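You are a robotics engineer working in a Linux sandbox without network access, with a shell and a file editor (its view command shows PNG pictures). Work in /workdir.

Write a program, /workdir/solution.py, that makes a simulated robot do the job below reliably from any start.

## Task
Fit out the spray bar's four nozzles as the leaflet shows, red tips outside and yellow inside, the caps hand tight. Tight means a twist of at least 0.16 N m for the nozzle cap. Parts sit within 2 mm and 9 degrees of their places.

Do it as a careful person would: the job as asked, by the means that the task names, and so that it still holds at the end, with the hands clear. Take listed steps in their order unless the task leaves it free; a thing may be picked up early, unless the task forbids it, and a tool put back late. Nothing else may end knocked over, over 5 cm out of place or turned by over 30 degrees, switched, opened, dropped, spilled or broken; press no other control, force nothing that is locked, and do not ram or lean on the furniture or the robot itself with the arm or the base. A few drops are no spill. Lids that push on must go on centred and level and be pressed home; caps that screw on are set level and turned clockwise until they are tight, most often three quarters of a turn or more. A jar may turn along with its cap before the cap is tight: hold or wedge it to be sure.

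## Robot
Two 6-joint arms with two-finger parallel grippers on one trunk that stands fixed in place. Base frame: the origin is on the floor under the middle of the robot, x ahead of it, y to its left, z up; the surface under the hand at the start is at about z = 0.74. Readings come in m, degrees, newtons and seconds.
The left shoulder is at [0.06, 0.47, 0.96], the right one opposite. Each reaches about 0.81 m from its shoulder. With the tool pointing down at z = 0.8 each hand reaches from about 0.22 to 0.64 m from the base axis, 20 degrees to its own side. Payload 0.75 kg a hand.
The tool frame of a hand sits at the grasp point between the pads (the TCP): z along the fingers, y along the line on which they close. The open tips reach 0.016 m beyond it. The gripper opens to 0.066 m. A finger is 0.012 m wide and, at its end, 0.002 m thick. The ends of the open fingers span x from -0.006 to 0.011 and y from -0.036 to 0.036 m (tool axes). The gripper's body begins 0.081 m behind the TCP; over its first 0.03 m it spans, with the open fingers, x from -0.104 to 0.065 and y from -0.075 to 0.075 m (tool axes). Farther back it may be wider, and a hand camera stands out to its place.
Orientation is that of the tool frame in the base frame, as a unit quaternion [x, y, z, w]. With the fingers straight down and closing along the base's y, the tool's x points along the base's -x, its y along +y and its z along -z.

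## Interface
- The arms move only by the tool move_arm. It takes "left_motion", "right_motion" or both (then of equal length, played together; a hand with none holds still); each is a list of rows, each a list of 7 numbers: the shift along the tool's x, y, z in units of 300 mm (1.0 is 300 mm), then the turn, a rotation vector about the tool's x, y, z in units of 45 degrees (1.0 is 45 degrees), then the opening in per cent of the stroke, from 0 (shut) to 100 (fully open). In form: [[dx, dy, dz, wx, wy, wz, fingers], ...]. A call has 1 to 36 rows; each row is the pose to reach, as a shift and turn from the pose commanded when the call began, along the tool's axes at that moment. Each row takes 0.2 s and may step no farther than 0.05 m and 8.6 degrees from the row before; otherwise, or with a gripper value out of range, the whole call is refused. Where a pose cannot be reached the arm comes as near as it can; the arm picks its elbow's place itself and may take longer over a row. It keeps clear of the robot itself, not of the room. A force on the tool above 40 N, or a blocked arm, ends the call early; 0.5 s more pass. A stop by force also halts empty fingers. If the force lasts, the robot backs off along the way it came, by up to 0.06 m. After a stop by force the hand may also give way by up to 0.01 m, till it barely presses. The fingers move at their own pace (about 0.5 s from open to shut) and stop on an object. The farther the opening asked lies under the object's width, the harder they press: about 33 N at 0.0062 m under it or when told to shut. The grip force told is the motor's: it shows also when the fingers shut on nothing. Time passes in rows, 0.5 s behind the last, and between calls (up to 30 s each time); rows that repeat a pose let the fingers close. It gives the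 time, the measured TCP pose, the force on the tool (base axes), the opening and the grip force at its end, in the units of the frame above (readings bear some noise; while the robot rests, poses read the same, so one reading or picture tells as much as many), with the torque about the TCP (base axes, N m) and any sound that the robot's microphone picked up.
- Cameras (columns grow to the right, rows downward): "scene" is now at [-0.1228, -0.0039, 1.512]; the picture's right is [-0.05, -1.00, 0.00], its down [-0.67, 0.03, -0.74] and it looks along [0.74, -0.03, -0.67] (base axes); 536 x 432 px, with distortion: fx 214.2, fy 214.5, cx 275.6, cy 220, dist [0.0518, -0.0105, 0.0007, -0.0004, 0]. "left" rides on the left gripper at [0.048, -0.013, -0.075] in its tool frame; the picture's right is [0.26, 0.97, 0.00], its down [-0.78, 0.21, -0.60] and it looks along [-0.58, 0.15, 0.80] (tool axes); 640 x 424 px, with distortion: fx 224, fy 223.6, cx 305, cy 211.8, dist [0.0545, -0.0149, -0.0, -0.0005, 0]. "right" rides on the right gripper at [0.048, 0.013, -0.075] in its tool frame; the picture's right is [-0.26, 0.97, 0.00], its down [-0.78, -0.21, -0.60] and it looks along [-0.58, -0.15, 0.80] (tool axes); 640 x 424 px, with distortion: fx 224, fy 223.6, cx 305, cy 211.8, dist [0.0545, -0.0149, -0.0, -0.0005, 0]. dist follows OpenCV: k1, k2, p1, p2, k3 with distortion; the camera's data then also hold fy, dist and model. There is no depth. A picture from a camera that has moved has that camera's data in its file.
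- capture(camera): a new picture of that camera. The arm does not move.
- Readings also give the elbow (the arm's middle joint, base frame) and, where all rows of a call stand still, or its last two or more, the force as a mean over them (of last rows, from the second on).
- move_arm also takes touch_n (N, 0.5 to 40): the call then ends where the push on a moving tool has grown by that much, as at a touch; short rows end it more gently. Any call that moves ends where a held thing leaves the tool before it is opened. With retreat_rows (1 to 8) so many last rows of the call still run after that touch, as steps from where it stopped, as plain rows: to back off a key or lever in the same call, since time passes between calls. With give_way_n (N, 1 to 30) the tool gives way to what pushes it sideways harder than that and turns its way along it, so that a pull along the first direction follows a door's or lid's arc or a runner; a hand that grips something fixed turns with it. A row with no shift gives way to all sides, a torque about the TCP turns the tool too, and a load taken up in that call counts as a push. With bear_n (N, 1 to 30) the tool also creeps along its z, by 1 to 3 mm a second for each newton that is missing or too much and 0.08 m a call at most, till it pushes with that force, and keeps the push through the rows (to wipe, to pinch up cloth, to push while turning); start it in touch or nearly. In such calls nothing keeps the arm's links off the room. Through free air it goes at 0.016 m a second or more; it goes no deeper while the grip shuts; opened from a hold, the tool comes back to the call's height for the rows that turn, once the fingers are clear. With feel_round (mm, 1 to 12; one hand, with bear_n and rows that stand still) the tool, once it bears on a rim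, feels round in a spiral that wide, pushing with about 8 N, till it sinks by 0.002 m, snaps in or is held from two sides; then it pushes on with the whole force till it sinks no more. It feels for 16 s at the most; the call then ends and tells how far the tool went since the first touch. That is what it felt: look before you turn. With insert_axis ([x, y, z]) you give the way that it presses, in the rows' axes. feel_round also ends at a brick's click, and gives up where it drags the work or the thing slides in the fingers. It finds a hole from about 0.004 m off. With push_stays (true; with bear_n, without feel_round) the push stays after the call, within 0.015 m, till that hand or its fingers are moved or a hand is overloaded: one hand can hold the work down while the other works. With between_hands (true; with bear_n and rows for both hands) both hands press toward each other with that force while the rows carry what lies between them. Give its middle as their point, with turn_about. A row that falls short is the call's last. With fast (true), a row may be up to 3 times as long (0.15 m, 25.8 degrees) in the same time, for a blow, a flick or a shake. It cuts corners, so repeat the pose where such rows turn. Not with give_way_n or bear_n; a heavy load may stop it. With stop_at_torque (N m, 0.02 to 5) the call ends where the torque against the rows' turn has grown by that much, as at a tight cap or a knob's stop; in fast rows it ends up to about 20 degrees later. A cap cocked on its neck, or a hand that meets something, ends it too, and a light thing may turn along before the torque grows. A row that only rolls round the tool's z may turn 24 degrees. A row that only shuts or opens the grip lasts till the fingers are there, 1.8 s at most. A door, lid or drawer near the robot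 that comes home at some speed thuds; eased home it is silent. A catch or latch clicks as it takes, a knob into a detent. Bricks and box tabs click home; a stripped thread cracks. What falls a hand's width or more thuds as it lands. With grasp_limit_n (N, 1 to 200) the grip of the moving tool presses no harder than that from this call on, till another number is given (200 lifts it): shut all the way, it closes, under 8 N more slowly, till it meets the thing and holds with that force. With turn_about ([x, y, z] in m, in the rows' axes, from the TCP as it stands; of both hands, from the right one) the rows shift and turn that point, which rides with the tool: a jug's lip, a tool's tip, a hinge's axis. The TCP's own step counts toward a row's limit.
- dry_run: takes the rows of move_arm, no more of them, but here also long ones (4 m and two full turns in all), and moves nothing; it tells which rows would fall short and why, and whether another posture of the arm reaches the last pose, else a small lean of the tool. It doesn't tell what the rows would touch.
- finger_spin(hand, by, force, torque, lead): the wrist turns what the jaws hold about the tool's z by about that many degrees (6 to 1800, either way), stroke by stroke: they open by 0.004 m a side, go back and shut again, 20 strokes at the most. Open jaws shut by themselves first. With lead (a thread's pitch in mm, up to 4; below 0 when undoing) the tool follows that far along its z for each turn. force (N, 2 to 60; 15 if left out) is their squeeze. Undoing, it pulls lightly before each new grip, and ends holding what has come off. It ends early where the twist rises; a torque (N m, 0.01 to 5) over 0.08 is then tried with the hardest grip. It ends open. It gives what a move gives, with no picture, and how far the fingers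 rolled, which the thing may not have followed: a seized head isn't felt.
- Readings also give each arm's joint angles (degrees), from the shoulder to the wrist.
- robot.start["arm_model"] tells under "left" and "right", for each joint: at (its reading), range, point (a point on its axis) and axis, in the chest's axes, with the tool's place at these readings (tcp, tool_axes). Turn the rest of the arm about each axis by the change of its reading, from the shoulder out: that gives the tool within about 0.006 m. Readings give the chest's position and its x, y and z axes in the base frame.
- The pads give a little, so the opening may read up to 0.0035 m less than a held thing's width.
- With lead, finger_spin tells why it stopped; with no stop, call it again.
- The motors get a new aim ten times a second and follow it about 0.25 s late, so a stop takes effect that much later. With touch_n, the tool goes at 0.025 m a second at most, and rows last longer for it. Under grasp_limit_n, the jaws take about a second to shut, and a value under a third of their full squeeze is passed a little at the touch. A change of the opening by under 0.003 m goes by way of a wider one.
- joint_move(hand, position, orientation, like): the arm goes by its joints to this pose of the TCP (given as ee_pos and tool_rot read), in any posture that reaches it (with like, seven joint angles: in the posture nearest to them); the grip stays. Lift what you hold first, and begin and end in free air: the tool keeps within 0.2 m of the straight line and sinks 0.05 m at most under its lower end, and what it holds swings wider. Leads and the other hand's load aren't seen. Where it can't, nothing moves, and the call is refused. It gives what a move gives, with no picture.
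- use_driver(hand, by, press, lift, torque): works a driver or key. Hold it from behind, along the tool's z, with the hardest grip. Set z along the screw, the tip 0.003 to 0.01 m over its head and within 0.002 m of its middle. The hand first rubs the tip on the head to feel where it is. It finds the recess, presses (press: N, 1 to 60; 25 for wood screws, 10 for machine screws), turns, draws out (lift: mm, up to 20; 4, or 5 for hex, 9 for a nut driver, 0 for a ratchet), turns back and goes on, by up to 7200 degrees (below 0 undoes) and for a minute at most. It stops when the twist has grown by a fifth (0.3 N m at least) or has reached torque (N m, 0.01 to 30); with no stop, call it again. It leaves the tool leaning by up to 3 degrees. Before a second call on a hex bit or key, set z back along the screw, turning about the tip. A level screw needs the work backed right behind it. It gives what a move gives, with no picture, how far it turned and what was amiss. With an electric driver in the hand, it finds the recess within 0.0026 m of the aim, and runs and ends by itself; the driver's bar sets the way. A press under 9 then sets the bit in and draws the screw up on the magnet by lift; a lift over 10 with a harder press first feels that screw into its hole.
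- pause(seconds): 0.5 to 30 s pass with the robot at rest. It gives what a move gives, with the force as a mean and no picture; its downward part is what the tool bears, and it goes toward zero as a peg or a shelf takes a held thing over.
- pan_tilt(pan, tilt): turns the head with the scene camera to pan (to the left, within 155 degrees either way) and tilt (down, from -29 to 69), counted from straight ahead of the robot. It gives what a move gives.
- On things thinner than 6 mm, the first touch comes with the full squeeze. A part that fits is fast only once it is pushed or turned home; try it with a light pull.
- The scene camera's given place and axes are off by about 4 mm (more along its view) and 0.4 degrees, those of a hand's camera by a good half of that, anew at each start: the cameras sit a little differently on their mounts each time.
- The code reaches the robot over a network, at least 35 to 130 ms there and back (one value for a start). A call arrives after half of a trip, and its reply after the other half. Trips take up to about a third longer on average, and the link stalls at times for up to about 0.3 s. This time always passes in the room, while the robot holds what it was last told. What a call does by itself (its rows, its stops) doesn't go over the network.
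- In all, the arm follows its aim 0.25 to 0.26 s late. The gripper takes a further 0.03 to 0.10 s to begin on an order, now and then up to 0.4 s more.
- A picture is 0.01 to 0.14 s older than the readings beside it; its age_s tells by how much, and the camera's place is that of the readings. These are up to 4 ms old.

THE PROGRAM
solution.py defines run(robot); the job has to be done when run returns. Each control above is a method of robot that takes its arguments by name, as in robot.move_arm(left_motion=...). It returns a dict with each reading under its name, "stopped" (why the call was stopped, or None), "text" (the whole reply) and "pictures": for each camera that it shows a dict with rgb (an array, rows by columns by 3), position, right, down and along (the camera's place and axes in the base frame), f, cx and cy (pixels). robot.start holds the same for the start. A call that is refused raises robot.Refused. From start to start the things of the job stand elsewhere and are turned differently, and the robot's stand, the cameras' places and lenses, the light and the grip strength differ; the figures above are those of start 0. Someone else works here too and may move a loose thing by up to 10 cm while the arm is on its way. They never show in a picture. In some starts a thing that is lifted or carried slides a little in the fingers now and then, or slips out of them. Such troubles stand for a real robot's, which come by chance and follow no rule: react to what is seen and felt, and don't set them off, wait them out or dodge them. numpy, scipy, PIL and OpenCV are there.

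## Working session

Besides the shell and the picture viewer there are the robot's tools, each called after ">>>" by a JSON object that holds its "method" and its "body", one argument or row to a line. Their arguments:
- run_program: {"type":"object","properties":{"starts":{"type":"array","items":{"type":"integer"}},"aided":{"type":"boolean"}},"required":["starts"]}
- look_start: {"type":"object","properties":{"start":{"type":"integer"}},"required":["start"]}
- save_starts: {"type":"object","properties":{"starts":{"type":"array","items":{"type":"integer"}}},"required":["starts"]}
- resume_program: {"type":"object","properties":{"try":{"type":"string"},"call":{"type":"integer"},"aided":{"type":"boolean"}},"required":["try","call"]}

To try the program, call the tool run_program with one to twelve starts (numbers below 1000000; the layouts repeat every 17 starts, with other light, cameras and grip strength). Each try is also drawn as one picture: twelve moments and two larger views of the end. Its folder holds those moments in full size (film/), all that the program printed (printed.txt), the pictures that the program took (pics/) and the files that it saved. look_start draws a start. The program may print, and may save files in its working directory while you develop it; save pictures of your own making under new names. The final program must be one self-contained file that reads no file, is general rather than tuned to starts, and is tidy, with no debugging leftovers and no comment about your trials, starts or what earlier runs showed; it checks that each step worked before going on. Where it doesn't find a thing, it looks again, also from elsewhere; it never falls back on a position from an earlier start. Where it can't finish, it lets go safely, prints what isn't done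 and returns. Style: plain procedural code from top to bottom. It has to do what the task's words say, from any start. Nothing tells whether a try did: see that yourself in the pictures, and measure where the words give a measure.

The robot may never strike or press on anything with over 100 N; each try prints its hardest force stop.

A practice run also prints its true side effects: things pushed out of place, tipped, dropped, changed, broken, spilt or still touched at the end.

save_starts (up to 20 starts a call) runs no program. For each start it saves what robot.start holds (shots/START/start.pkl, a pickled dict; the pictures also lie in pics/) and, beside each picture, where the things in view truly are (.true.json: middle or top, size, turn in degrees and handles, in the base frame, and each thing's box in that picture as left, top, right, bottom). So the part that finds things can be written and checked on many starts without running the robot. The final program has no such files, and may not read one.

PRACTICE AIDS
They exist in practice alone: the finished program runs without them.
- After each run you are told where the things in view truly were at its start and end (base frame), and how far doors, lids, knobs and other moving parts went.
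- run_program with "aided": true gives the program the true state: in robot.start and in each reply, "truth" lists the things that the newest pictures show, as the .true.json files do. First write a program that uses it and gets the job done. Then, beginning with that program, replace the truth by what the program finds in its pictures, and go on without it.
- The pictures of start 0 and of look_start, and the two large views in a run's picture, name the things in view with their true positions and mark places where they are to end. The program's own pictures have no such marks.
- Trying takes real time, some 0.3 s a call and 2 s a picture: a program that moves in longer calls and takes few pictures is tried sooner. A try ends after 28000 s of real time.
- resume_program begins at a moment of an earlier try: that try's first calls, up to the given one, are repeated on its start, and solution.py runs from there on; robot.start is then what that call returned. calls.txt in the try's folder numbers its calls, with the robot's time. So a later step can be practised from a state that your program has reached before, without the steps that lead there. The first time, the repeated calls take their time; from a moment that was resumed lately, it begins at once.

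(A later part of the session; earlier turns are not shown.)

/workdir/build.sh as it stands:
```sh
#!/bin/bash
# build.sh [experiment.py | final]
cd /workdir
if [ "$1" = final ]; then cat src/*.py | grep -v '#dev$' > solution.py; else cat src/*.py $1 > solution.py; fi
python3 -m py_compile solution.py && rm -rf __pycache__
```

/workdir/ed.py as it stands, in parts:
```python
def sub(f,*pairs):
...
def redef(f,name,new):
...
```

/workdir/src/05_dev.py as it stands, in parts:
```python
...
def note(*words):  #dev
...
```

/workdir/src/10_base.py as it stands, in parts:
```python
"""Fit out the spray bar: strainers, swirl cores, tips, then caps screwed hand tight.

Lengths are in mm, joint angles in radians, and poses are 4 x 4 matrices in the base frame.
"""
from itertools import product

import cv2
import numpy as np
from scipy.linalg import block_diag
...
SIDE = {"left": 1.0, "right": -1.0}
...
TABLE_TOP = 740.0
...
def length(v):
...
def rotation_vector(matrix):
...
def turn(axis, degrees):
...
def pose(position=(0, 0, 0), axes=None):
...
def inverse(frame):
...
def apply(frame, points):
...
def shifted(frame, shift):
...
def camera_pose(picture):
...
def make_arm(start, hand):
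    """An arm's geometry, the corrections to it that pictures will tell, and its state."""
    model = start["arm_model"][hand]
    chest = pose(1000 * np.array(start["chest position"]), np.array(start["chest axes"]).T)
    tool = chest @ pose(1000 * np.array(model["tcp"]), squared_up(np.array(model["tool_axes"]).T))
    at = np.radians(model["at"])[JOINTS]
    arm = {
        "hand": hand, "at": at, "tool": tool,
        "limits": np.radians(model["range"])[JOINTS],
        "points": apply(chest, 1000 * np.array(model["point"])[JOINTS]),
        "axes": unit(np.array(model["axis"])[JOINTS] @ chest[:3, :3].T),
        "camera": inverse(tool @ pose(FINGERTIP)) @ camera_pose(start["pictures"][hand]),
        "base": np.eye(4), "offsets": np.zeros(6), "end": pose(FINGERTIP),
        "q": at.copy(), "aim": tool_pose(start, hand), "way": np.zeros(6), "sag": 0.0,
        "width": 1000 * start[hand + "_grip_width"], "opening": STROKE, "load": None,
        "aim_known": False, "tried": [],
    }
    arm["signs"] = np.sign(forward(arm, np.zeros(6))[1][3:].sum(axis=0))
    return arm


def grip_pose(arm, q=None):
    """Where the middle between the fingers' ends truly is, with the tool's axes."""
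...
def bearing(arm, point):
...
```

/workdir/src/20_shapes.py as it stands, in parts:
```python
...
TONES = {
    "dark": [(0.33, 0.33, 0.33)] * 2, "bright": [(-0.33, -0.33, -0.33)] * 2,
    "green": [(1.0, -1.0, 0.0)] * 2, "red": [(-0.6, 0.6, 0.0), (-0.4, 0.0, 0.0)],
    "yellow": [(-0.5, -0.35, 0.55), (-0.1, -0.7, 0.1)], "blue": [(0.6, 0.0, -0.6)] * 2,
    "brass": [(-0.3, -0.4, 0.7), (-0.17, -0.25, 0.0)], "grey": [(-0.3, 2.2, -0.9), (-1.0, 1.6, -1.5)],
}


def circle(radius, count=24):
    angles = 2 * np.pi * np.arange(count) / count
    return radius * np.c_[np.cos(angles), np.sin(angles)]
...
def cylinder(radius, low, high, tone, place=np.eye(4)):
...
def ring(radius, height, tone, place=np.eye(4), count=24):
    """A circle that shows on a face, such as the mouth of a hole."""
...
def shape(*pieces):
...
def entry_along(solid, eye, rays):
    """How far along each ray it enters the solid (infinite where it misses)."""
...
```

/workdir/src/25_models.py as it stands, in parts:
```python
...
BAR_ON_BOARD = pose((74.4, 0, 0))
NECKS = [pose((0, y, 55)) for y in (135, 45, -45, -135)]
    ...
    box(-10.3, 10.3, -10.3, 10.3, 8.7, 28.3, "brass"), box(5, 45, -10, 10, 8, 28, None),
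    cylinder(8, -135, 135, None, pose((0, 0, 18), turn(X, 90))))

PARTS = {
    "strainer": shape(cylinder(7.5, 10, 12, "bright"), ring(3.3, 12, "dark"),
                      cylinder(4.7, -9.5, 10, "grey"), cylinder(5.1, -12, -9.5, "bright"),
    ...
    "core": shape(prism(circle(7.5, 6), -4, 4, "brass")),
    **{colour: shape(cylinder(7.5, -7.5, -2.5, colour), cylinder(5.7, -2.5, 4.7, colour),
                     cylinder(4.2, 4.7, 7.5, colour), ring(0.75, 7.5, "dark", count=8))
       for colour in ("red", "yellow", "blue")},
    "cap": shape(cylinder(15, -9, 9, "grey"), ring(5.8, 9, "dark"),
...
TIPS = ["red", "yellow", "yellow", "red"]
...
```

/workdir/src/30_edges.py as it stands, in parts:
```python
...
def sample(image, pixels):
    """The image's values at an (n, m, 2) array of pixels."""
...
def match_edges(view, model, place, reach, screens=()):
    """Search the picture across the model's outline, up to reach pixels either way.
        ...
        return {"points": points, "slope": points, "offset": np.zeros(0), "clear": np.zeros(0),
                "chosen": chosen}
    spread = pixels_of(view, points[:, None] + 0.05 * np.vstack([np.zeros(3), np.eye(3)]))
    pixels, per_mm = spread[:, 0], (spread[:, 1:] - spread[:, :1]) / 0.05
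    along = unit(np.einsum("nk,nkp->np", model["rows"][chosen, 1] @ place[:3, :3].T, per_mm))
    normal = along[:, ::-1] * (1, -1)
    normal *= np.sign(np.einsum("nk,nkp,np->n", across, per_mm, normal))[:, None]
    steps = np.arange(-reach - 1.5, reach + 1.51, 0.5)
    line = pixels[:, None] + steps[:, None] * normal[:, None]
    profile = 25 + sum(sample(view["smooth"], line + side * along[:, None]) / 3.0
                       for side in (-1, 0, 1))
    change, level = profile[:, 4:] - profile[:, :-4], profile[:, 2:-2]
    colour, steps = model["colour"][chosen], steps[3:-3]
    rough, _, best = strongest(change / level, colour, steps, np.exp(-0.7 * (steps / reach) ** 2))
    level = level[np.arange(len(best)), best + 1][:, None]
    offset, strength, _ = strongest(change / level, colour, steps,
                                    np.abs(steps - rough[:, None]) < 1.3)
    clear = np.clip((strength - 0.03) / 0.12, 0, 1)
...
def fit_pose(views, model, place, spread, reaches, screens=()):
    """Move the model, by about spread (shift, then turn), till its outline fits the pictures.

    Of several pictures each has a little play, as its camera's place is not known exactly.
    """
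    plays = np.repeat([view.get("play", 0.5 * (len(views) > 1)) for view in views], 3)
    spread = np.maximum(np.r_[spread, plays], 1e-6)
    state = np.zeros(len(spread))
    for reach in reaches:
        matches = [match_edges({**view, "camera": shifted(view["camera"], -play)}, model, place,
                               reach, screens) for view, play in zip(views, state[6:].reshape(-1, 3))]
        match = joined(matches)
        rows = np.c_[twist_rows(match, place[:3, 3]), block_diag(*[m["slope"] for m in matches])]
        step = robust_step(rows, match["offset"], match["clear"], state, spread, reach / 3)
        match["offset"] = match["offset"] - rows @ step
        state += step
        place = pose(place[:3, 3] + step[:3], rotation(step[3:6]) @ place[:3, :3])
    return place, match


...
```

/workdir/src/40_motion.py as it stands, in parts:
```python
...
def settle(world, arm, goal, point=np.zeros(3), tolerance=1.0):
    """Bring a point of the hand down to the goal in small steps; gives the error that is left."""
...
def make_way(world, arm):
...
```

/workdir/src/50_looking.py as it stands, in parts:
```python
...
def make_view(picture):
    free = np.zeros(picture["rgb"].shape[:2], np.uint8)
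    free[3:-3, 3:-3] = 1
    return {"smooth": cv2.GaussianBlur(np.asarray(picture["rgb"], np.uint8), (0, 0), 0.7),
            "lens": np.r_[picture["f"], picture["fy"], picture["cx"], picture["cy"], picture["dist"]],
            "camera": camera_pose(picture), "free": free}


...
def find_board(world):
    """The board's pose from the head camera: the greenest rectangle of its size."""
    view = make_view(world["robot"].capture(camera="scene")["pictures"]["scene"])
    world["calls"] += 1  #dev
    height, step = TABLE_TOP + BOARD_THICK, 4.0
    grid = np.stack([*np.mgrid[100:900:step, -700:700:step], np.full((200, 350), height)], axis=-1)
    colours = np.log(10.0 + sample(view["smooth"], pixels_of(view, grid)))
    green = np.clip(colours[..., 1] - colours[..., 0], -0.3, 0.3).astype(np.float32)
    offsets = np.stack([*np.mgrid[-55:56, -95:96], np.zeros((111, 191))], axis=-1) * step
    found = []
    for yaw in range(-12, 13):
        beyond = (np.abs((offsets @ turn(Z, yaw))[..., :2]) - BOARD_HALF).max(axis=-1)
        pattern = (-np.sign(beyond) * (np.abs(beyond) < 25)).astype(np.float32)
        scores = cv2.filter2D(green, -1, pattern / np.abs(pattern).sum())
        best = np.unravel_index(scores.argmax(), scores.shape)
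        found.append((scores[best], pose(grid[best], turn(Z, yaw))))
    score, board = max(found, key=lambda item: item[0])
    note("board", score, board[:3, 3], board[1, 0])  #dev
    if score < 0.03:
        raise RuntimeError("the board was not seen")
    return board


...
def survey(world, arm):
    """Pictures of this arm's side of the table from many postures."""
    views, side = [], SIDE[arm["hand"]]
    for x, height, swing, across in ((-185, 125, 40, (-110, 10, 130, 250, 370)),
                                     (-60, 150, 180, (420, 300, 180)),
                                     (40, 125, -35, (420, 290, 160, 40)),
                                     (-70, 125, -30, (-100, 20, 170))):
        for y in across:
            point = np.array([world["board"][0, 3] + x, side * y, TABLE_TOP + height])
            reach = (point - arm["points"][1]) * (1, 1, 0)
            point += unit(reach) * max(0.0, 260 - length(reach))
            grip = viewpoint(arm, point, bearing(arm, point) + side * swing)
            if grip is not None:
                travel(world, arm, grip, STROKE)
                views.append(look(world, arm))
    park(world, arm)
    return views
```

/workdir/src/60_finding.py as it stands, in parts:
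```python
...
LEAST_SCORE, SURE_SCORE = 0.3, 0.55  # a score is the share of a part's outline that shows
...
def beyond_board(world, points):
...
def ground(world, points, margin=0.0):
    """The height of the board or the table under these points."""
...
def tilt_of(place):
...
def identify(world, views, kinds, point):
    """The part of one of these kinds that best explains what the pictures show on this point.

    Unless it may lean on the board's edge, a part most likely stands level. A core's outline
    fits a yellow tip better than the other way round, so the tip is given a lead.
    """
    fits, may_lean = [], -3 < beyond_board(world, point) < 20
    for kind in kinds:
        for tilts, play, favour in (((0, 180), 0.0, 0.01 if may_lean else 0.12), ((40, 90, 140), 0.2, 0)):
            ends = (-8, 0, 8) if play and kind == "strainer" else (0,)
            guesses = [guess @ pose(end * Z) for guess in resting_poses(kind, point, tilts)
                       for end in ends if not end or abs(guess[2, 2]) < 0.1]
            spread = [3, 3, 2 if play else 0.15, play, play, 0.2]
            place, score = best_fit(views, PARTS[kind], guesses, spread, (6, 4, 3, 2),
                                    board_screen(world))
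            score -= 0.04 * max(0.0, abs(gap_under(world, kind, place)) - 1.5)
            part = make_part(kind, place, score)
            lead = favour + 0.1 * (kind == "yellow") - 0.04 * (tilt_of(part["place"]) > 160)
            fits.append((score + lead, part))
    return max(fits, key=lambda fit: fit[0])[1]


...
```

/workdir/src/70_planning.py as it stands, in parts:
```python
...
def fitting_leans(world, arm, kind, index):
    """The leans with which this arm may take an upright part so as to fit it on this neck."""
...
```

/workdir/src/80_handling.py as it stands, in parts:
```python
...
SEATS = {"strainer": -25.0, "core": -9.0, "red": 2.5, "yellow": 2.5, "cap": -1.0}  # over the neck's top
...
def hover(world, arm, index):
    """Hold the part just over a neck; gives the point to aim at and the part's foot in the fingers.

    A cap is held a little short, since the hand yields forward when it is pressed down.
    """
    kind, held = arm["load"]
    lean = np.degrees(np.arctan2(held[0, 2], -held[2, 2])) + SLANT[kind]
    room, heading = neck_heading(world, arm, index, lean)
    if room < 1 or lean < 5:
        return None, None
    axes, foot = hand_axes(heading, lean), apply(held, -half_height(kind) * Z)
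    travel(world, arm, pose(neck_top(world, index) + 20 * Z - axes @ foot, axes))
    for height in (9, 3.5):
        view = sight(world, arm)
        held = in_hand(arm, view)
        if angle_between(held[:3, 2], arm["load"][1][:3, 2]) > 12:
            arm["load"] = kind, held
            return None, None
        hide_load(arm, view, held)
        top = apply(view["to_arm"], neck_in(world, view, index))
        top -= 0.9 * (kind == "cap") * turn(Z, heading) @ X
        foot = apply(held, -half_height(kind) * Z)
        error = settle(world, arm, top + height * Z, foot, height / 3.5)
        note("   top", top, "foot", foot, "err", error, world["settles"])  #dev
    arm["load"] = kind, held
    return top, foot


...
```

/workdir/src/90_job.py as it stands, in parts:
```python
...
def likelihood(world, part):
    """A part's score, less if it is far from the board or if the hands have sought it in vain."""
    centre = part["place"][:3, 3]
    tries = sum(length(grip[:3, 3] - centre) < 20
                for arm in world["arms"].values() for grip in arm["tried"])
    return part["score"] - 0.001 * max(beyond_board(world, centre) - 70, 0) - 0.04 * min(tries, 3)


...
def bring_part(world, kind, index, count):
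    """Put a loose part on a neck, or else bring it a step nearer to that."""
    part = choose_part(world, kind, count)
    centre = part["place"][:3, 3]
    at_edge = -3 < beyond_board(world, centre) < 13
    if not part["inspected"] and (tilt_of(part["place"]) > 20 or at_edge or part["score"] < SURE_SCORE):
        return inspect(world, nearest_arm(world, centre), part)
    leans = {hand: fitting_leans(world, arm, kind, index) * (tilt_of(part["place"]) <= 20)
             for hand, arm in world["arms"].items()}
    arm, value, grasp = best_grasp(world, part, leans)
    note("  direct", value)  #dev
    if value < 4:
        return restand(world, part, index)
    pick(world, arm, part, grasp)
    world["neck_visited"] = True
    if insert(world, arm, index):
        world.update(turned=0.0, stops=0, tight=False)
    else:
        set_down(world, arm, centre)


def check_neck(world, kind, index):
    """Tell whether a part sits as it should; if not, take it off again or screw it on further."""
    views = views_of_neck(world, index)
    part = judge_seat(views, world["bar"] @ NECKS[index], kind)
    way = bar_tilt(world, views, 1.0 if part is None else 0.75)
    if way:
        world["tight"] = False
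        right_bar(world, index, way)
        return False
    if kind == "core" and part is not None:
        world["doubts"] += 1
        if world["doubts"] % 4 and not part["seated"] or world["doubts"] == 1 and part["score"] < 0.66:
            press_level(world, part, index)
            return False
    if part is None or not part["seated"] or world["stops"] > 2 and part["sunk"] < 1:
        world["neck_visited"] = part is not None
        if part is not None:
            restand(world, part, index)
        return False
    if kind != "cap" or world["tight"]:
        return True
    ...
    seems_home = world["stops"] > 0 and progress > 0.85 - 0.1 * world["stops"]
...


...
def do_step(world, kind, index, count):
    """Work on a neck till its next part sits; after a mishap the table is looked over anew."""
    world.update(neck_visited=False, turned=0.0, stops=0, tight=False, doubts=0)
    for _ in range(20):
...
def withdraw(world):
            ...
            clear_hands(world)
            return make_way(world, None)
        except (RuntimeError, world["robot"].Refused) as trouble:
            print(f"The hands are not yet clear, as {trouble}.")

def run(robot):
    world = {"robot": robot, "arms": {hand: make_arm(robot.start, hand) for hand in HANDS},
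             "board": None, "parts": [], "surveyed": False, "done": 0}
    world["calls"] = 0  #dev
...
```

```bash
cd /workdir; ./build.sh final; awk 'length>100' solution.py | wc -l; wc solution.py
```

```text
21
 1702 10030 77855 solution.py
```

```bash
cd /workdir
awk 'length>100 {print FILENAME": "FNR": "$0}' src/*.py | grep -v '#dev$'; cat > lint.py <<'E'
import ast,re,collections
s=open('solution.py').read(); t=ast.parse(s)
names=collections.Counter(n.id for n in ast.walk(t) if isinstance(n,ast.Name) and isinstance(n.ctx,ast.Load))
top=set()
for n in t.body:
    if isinstance(n,ast.FunctionDef): top.add(n.name)
    elif isinstance(n,ast.Assign): top|={x.id for y in n.targets for x in ast.walk(y) if isinstance(x,ast.Name)}
    elif isinstance(n,(ast.Import,ast.ImportFrom)): top|={a.asname or a.name for a in n.names}
print('unused',[k for k in top if not names[k]])
import builtins
for f in t.body:
    if isinstance(f,ast.FunctionDef):
        load={n.id for n in ast.walk(f) if isinstance(n,ast.Name) and isinstance(n.ctx,ast.Load)}
        store={n.id for n in ast.walk(f) if isinstance(n,ast.Name) and isinstance(n.ctx,ast.Store)}|{a.arg for a in ast.walk(f) if isinstance(a,ast.arg)}|{h.name for h in ast.walk(f) if isinstance(h,ast.ExceptHandler)}
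        if store-load-{'_'}: print(f.name,'unused',store-load-{'_'})
        if store&top: print(f.name,'shadows',store&top)
        if load-store-top-set(dir(builtins)): print(f.name,'UNDEFINED',load-store-top-set(dir(builtins)))
keys=collections.Counter(re.findall(r'"([a-z_]+)"',s)); print('keys once',[k for k,c in keys.items() if c==1])
print('long',[i+1 for i,l in enumerate(s.split('\n')) if len(l)>100], 'blank3','\n\n\n\n' in s)
E
python3 lint.py; grep -n '"red"\|"yellow"\|"blue"' src/*.py | cut -c1-150
```

```text
src/20_shapes.py: 9:     "brass": [(-0.3, -0.4, 0.7), (-0.17, -0.25, 0.0)], "grey": [(-0.3, 2.2, -0.9), (-1.0, 1.6, -1.5)],
src/25_models.py: 58:              for xs, half, front in (((-40, 25), 76, -92), ((20, 63), 36, -90), ((-108, -30), 26, -116))]
src/30_edges.py: 64:         keep &= entry_along(solid, apply(inverse(frame), eye), (points - eye) @ frame[:3, :3]) > 0.98
src/30_edges.py: 124:                                reach, screens) for view, play in zip(views, state[6:].reshape(-1, 3))]
src/40_motion.py: 56:     return np.radians(arm["way"] * friction - [0, 0.33 + friction[1] + arm["sag"], 0.45, 0, 0.05, 0])
src/40_motion.py: 72:     """Turns of the shoulder and the wrist that shift a point of the hand by 1 mm along each axis."""
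src/40_motion.py: 146:     rows = np.cumsum([0] + [max(length(step[:3, 3]) / 28, length(rotation_vector(step[:3, :3])) / 0.09)
src/50_looking.py: 7:             "lens": np.r_[picture["f"], picture["fy"], picture["cx"], picture["cy"], picture["dist"]],
src/50_looking.py: 128:     """A picture placed by the board and the bar, with the way from it to the arm's own reckoning."""
src/60_finding.py: 106:         for tilts, play, favour in (((0, 180), 0.0, 0.01 if may_lean else 0.12), ((40, 90, 140), 0.2, 0)):
src/60_finding.py: 132:     for x, y, halves in ((0, 0, (10, 150)), (22, 0, (36, 15)), *[(*n[:2, 3], (18, 18)) for n in NECKS]):
src/60_finding.py: 184:         part.update(identify(world, views, [part["kind"]], np.r_[centre[:2], ground(world, centre)]))
src/70_planning.py: 7: TOPPLE = {"strainer": 15, "core": 37, "red": 31, "yellow": 31, "cap": 40}  # it rights itself from here
src/70_planning.py: 16:     """How far the hand keeps from the ground, the bar's frame, things beside the board and the robot."""
src/70_planning.py: 138:     value = [min(np.linalg.norm(others - point[:2], axis=1).min(), 45) - 0.08 * length(point - wanted)
src/80_handling.py: 3: SEATS = {"strainer": -25.0, "core": -9.0, "red": 2.5, "yellow": 2.5, "cap": -1.0}  # over the neck's top
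src/80_handling.py: 238:     part.update(seated=seated, floor=neck[2, 3], sunk=neck[2, 3] + SEATS[kind] - part["place"][2, 3])
src/90_job.py: 16:     """The leftmost of the likeliest loose parts of a kind, as the necks are served from the left."""
src/90_job.py: 17:     parts = [part for part in world["parts"] if part["kind"] == kind and part["score"] > LEAST_SCORE]
src/90_job.py: 53:     if not part["inspected"] and (tilt_of(part["place"]) > 20 or at_edge or part["score"] < SURE_SCORE):
src/90_job.py: 80:         if world["doubts"] % 4 and not part["seated"] or world["doubts"] == 1 and part["score"] < 0.66:
unused ['rays_of', 'run']
match_edges shadows {'line'}
hover unused {'error'}
keys once ['down', 'along', 'position', '_ee_pos', '_tool_rot', 'arm_model', 'tcp', 'tool_axes', 'range', 'point', 'axis', '_ft_torque', '_motion', 'stopped', 'f', 'fy', 'cx', 'cy', 'dist']
long [197, 346, 426, 486, 563, 579, 651, 691, 806, 948, 974, 1025, 1035, 1044, 1166, 1198, 1421, 1564, 1565, 1600, 1626] blank3 False
src/20_shapes.py:7:    "green": [(1.0, -1.0, 0.0)] * 2, "red": [(-0.6, 0.6, 0.0), (-0.4, 0.0, 0.0)],
src/20_shapes.py:8:    "yellow": [(-0.5, -0.35, 0.55), (-0.1, -0.7, 0.1)], "blue": [(0.6, 0.0, -0.6)] * 2,
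src/25_models.py:42:       for colour in ("red", "yellow", "blue")},
src/25_models.py:46:TIPS = ["red", "yellow", "yellow", "red"]
src/60_finding.py:9:    (("red",), 6, (1, -1.3, 0.3), 2.5, 13, 0.15),
src/60_finding.py:10:    (("blue",), 6, (-0.5, -0.5, 1), 2.5, 13, 0.15),
src/60_finding.py:11:    (("yellow", "core"), 6, (0.3, 0.7, -1), 2.5, 13, 0.1),
src/60_finding.py:115:            lead = favour + 0.1 * (kind == "yellow") - 0.04 * (tilt_of(part["place"]) > 160)
src/70_planning.py:4:GRIP_END = {"strainer": 8.0, "core": 0.8, "red": 0.0, "yellow": 0.0, "cap": -1.0}
src/70_planning.py:5:PINCH = {"strainer": 10.0, "core": 1.5, "red": 1.5, "yellow": 1.5, "cap": 3.0}
src/70_planning.py:6:SLANT = {"strainer": 0, "core": -8, "red": -8, "yellow": -8, "cap": 0}  # as it enters a neck
src/70_planning.py:7:TOPPLE = {"strainer": 15, "core": 37, "red": 31, "yellow": 31, "cap": 40}  # it rights itself from here
src/80_handling.py:3:SEATS = {"strainer": -25.0, "core": -9.0, "red": 2.5, "yellow": 2.5, "cap": -1.0}  # over the neck's top
src/80_handling.py:4:SQUEEZE = {"strainer": 10, "core": 20, "red": 15, "yellow": 15, "cap": 20}
src/80_handling.py:6:LEEWAY = {"strainer": 2.2, "core": 1.1, "red": 1.5, "yellow": 1.5, "cap": 2.2}  # of a grasp
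```

```bash
cd /workdir && cat ed.py && python3 - <<'E'
from ed import *
import re
sub('src/10_base.py',
('''"""Fit out the spray bar: strainers, swirl cores, tips, then caps screwed hand tight.

Lengths are in mm, joint angles in radians, and poses are 4 x 4 matrices in the base frame.
"""''','''"""Fit out the spray bar: strainers, swirl cores, tips, then caps screwed hand tight.

Things are found by fitting their outlines to the pictures of the hands' cameras; the same
pictures calibrate the arms. Each part is looked at on its neck before the next one is fetched.

Lengths are in mm, joint angles (q) in radians, headings, leans and tilts in degrees, and poses are
4 x 4 matrices in the base frame.
"""'''),
('''        "aim_known": False, "tried": [],''','''        "twist": 0.0, "aim_known": False, "tried": [],'''))
redef('src/30_edges.py','rays_of','')
sub('src/20_shapes.py',
('''    "dark": [(0.33, 0.33, 0.33)] * 2, "bright": [(-0.33, -0.33, -0.33)] * 2,
    "green": [(1.0, -1.0, 0.0)] * 2, "red": [(-0.6, 0.6, 0.0), (-0.4, 0.0, 0.0)],
    "yellow": [(-0.5, -0.35, 0.55), (-0.1, -0.7, 0.1)], "blue": [(0.6, 0.0, -0.6)] * 2,
    "brass": [(-0.3, -0.4, 0.7), (-0.17, -0.25, 0.0)], "grey": [(-0.3, 2.2, -0.9), (-1.0, 1.6, -1.5)],
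''','''    "dark": [(0.33, 0.33, 0.33)] * 2,
    "bright": [(-0.33, -0.33, -0.33)] * 2,
    "green": [(1.0, -1.0, 0.0)] * 2,
    "blue": [(0.6, 0.0, -0.6)] * 2,
    "red": [(-0.6, 0.6, 0.0), (-0.4, 0.0, 0.0)],
    "yellow": [(-0.5, -0.35, 0.55), (-0.1, -0.7, 0.1)],
    "brass": [(-0.3, -0.4, 0.7), (-0.17, -0.25, 0.0)],
    "grey": [(-0.3, 2.2, -0.9), (-1.0, 1.6, -1.5)],
'''))
sub('src/25_models.py',
('''    **{colour: shape(cylinder(7.5, -7.5, -2.5, colour), cylinder(5.7, -2.5, 4.7, colour),
                     cylinder(4.2, 4.7, 7.5, colour), ring(0.75, 7.5, "dark", count=8))
''','''    **{colour + " tip": shape(cylinder(7.5, -7.5, -2.5, colour), cylinder(5.7, -2.5, 4.7, colour),
                              cylinder(4.2, 4.7, 7.5, colour), ring(0.75, 7.5, "dark", count=8))
'''),
('''TIPS = ["red", "yellow", "yellow", "red"]''','''TIPS = ["red tip", "yellow tip", "yellow tip", "red tip"]'''),
('''             for xs, half, front in (((-40, 25), 76, -92), ((20, 63), 36, -90), ((-108, -30), 26, -116))]
''','''             for xs, half, front in (((-40, 25), 76, -92), ((20, 63), 36, -90),
                                     ((-108, -30), 26, -116))]


def by_kind(strainer, core, tip, cap):
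    return {"strainer": strainer, "core": core, **dict.fromkeys(TIPS, tip), "cap": cap}
'''))
sub('src/30_edges.py',
('''        keep &= entry_along(solid, apply(inverse(frame), eye), (points - eye) @ frame[:3, :3]) > 0.98
''','''        rays = (points - eye) @ frame[:3, :3]
        keep &= entry_along(solid, apply(inverse(frame), eye), rays) > 0.98
'''),
('''    line = pixels[:, None] + steps''','''    probes = pixels[:, None] + steps'''),
('''sample(view["smooth"], line + side''','''sample(view["smooth"], probes + side'''),
('''        matches = [match_edges({**view, "camera": shifted(view["camera"], -play)}, model, place,
                               reach, screens) for view, play in zip(views, state[6:].reshape(-1, 3))]
''','''        moved = [{**view, "camera": shifted(view["camera"], -play)}
                 for view, play in zip(views, state[6:].reshape(-1, 3))]
        matches = [match_edges(view, model, place, reach, screens) for view in moved]
'''))
sub('src/40_motion.py',
('''    return np.radians(arm["way"] * friction - [0, 0.33 + friction[1] + arm["sag"], 0.45, 0, 0.05, 0])
''','''    sag = np.array([0, 0.33 + friction[1] + arm["sag"], 0.45, 0, 0.05, 0])
    return np.radians(arm["way"] * friction - sag)
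'''),
('''"""Turns of the shoulder and the wrist that shift a point of the hand by 1 mm along each axis."""''','''"""Turns of shoulder and wrist that shift a point of the hand by 1 mm along each axis."""'''),
('''    rows = np.cumsum([0] + [max(length(step[:3, 3]) / 28, length(rotation_vector(step[:3, :3])) / 0.09)
                            for step in steps])
''','''    sizes = [(length(step[:3, 3]), length(rotation_vector(step[:3, :3]))) for step in steps]
    rows = np.cumsum([0] + [max(shift / 28, swing / 0.09) for shift, swing in sizes])
'''))
sub('src/50_looking.py',
('''    return {"smooth": cv2.GaussianBlur(np.asarray(picture["rgb"], np.uint8), (0, 0), 0.7),
            "lens": np.r_[picture["f"], picture["fy"], picture["cx"], picture["cy"], picture["dist"]],
            "camera": camera_pose(picture), "free": free}
''','''    lens = np.r_[picture["f"], picture["fy"], picture["cx"], picture["cy"], picture["dist"]]
    return {"smooth": cv2.GaussianBlur(np.asarray(picture["rgb"], np.uint8), (0, 0), 0.7),
            "lens": lens, "camera": camera_pose(picture), "free": free}
'''),
('''"""A picture placed by the board and the bar, with the way from it to the arm's own reckoning."""''','''"""A picture placed by the board and the bar, with the way from it to the arm's reckoning."""'''),
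('''    """Pictures of this arm's side of the table from many postures."""
    views, side = [], SIDE[arm["hand"]]
''','''    """Pictures of this arm's side of the table from many postures, other ones each time."""
    views, side = [], SIDE[arm["hand"]]
    aside, veer = ((0, 0), (-45, 15), (25, -15), (-25, -30), (40, 30))[world["surveys"] % 5]
'''),
('''side * y, TABLE_TOP + height])''','''side * (y + aside), TABLE_TOP + height])'''),
('''bearing(arm, point) + side * swing)''','''bearing(arm, point) + side * (swing + veer))'''))
sub('src/60_finding.py',
('(("red",), 6','(("red tip",), 6'),('(("blue",), 6','(("blue tip",), 6'),('(("yellow", "core")','(("yellow tip", "core")'),
('kind == "yellow")','kind == "yellow tip")'),
('''    fits, may_lean = [], -3 < beyond_board(world, point) < 20
    for kind in kinds:
        for tilts, play, favour in (((0, 180), 0.0, 0.01 if may_lean else 0.12), ((40, 90, 140), 0.2, 0)):
''','''    fits, level_favour = [], 0.01 if -3 < beyond_board(world, point) < 20 else 0.12
    for kind in kinds:
        for tilts, play, favour in (((0, 180), 0.0, level_favour), ((40, 90, 140), 0.2, 0)):
'''),
('''    for x, y, halves in ((0, 0, (10, 150)), (22, 0, (36, 15)), *[(*n[:2, 3], (18, 18)) for n in NECKS]):
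        covered &= (np.abs(cells - BAR_ON_BOARD[:2, 3] - (x, y)) > halves).any(axis=-1)
''','''    for middle, halves in BAR_FOOTPRINT:
        covered &= (np.abs(cells - BAR_ON_BOARD[:2, 3] - middle) > halves).any(axis=-1)
'''),
('''        part.update(identify(world, views, [part["kind"]], np.r_[centre[:2], ground(world, centre)]))
''','''        spot = np.r_[centre[:2], ground(world, centre)]
        part.update(identify(world, views, [part["kind"]], spot))
'''),
('''    make_way(world, None)
    world["board"], views = find_board(world), []
''','''    world["surveys"] += 1
    make_way(world, None)
    world["board"], views = find_board(world), []
'''))
sub('src/50_looking.py',('''((0, 0), (-45, 15), (25, -15), (-25, -30), (40, 30))[world["surveys"] % 5]''','''((40, 30), (0, 0), (-45, 15), (25, -15), (-25, -30))[world["surveys"] % 5]'''))
sub('src/25_models.py',
('''    cylinder(8, -135, 135, None, pose((0, 0, 18), turn(X, 90))))
''','''    cylinder(8, -135, 135, None, pose((0, 0, 18), turn(X, 90))))
BAR_FOOTPRINT = [((0, 0), (10, 150)), ((22, 0), (36, 15)),
                 *[(neck[:2, 3], (18, 18)) for neck in NECKS]]
'''))
sub('src/70_planning.py',
('''GRIP_END = {"strainer": 8.0, "core": 0.8, "red": 0.0, "yellow": 0.0, "cap": -1.0}
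PINCH = {"strainer": 10.0, "core": 1.5, "red": 1.5, "yellow": 1.5, "cap": 3.0}
SLANT = {"strainer": 0, "core": -8, "red": -8, "yellow": -8, "cap": 0}  # as it enters a neck
TOPPLE = {"strainer": 15, "core": 37, "red": 31, "yellow": 31, "cap": 40}  # it rights itself from here
''','''GRIP_END = by_kind(strainer=8.0, core=0.8, tip=0.0, cap=-1.0)
PINCH = by_kind(strainer=10.0, core=1.5, tip=1.5, cap=3.0)
SLANT = by_kind(strainer=0, core=-8, tip=-8, cap=0)  # as it enters a neck
TOPPLE = by_kind(strainer=15, core=37, tip=31, cap=40)  # from a lesser tilt it rights itself
'''),
('''"""How far the hand keeps from the ground, the bar's frame, things beside the board and the robot."""''','''"""How far the hand keeps from the ground, the frame, things beside the board and the robot."""'''),
('''    value = [min(np.linalg.norm(others - point[:2], axis=1).min(), 45) - 0.08 * length(point - wanted)
             for point in points]
''','''    room = [np.linalg.norm(others - point[:2], axis=1).min() for point in points]
    value = np.minimum(room, 45) - 0.08 * np.linalg.norm(points - wanted, axis=1)
'''))
sub('src/80_handling.py',
('''SEATS = {"strainer": -25.0, "core": -9.0, "red": 2.5, "yellow": 2.5, "cap": -1.0}  # over the neck's top
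SQUEEZE = {"strainer": 10, "core": 20, "red": 15, "yellow": 15, "cap": 20}
INNER_PARTS = ("strainer", "core")  # they drop into the bore, with the fingers on its rim
LEEWAY = {"strainer": 2.2, "core": 1.1, "red": 1.5, "yellow": 1.5, "cap": 2.2}  # of a grasp
''','''SEATS = by_kind(strainer=-25.0, core=-9.0, tip=2.5, cap=-1.0)  # its middle, over the neck's top
SQUEEZE = by_kind(strainer=10, core=20, tip=15, cap=20)  # N
LEEWAY = by_kind(strainer=2.2, core=1.1, tip=1.5, cap=2.2)  # of a grasp
INNER_PARTS = ("strainer", "core")  # they drop into the bore, with the fingers on its rim
'''),
('''    part.update(seated=seated, floor=neck[2, 3], sunk=neck[2, 3] + SEATS[kind] - part["place"][2, 3])
''','''    part.update(seated=seated, floor=neck[2, 3], sunk=SEATS[kind] - (part["place"] - neck)[2, 3])
'''),
('''        error = settle(world, arm, top + height * Z, foot, height / 3.5)
        note("   top", top, "foot", foot, "err", error,''','''        settle(world, arm, top + height * Z, foot, height / 3.5)
        note("   top", top, "foot", foot, "err", top + height * Z - apply(grip_pose(arm), foot),'''))
sub('src/90_job.py',
('''    """The leftmost of the likeliest loose parts of a kind, as the necks are served from the left."""
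    parts = [part for part in world["parts"] if part["kind"] == kind and part["score"] > LEAST_SCORE]
''','''    """The leftmost of the likeliest parts of a kind, as the necks are served from the left."""
    parts = [part for part in world["parts"]
             if part["kind"] == kind and part["score"] > LEAST_SCORE]
'''),
('''    centre = part["place"][:3, 3]
    at_edge = -3 < beyond_board(world, centre) < 13
    if not part["inspected"] and (tilt_of(part["place"]) > 20 or at_edge or part["score"] < SURE_SCORE):
''','''    centre, upright = part["place"][:3, 3], tilt_of(part["place"]) <= 20
    at_edge = -3 < beyond_board(world, centre) < 13
    if not part["inspected"] and (not upright or at_edge or part["score"] < SURE_SCORE):
'''),
('''fitting_leans(world, arm, kind, index) * (tilt_of(part["place"]) <= 20)''','''fitting_leans(world, arm, kind, index) if upright else []'''),
('''    if kind == "core" and part is not None:
        world["doubts"] += 1
        if world["doubts"] % 4 and not part["seated"] or world["doubts"] == 1 and part["score"] < 0.66:
''','''    if kind == "core" and part is not None:
        world["core_checks"] += 1
        wedged = not part["seated"] and world["core_checks"] % 4 != 0
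        doubtful = part["score"] < 0.66 and world["core_checks"] == 1
        if wedged or doubtful:
'''),
('tight=False, doubts=0)','tight=False, core_checks=0)'),
('''"board": None, "parts": [], "surveyed": False, "done": 0}''','''"board": None, "parts": [], "surveys": 0, "surveyed": False, "done": 0}'''))
E
sed -n '/^def do_step/,/^def work/p' src/90_job.py; ./build.sh final; python3 lint.py
```

```text
def sub(f,*pairs):
    s=open(f).read()
    for a,b in pairs:
        assert s.count(a)==1,(f,a,s.count(a)); s=s.replace(a,b)
    open(f,'w').write(s)
def redef(f,name,new):
    import re
    s=open(f).read(); a=s.index('def '+name+'('); m=re.search(r'\n\n\n(?=\S|$)',s[a:]); b=a+m.end() if m else len(s)
    open(f,'w').write(s[:a]+(new.strip('\n')+'\n\n\n' if new.strip() else '')+s[b:])
def do_step(world, kind, index, count):
    """Work on a neck till its next part sits; after a mishap the table is looked over anew."""
    world.update(neck_visited=False, turned=0.0, stops=0, tight=False, core_checks=0)
    for _ in range(20):
        try:
            if not world["surveyed"]:
                clear_hands(world)
                take_stock(world)
                world["surveyed"] = True
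                keep(world, "t%d" % world["done"]); note("call", world["calls"])  #dev
            if not world["neck_visited"]:
                bring_part(world, kind, index, count)
            if world["neck_visited"] and check_neck(world, kind, index):
                return True
        except (RuntimeError, world["robot"].Refused) as trouble:
            print(f"Looking again, as {trouble}.")
            note("TROUBLE", trouble); world["troubles"] = world.get("troubles", 0) + 1  #dev
            if world["troubles"] > world.get("patience", 7): return False  #dev
            world["surveyed"] = False
    return False


def work(world):
unused ['run']
keys once ['down', 'along', 'position', '_ee_pos', '_tool_rot', 'arm_model', 'tcp', 'tool_axes', 'range', 'point', 'axis', '_ft_torque', '_motion', 'stopped', 'f', 'fy', 'cx', 'cy', 'dist']
long [] blank3 False
```

```bash
cd /workdir && python3 - <<'E'
from ed import *
sub('src/50_looking.py',
('''    if score < 0.03:
        raise''','''    if score < 0.03:
        world["robot"].pan_tilt(pan=15 * (world["surveys"] % 3 - 1), tilt=50)
        raise'''))
sub('src/90_job.py',
('''    for _ in range(20):
        try:
''','''    mishaps = 0
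    for _ in range(24):
        try:
'''),
('''        except (RuntimeError, world["robot"].Refused) as trouble:
            print(f"Looking again, as {trouble}.")
            note("TROUBLE", trouble); world["troubles"] = world.get("troubles", 0) + 1  #dev
            if world["troubles"] > world.get("patience", 7): return False  #dev
            world["surveyed"] = False
''','''        except (RuntimeError, np.linalg.LinAlgError, world["robot"].Refused) as trouble:
            print(f"Trouble at nozzle {index + 1}: {trouble}.")
            note("TROUBLE", trouble)  #dev
            world["surveyed"] = False
            mishaps += 1
            if mishaps > world.get("patience", 4): break  #dev
            if mishaps > 7:
                break
'''))
E
./build.sh final; python3 lint.py; cat > x/e23.py <<'E'
_take_stock=take_stock
def take_stock(world):
    if not world['surveys']: world['surveys']=int(abs(world['arms']['left']['q'][0])*1000)%5
    note('SURVEY',world['surveys']+1)
    _take_stock(world)
E
./build.sh x/e23.py
```

```text
unused ['run']
keys once ['down', 'along', 'position', '_ee_pos', '_tool_rot', 'arm_model', 'tcp', 'tool_axes', 'range', 'point', 'axis', '_ft_torque', '_motion', 'stopped', 'f', 'fy', 'cx', 'cy', 'dist']
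long [] blank3 False
```

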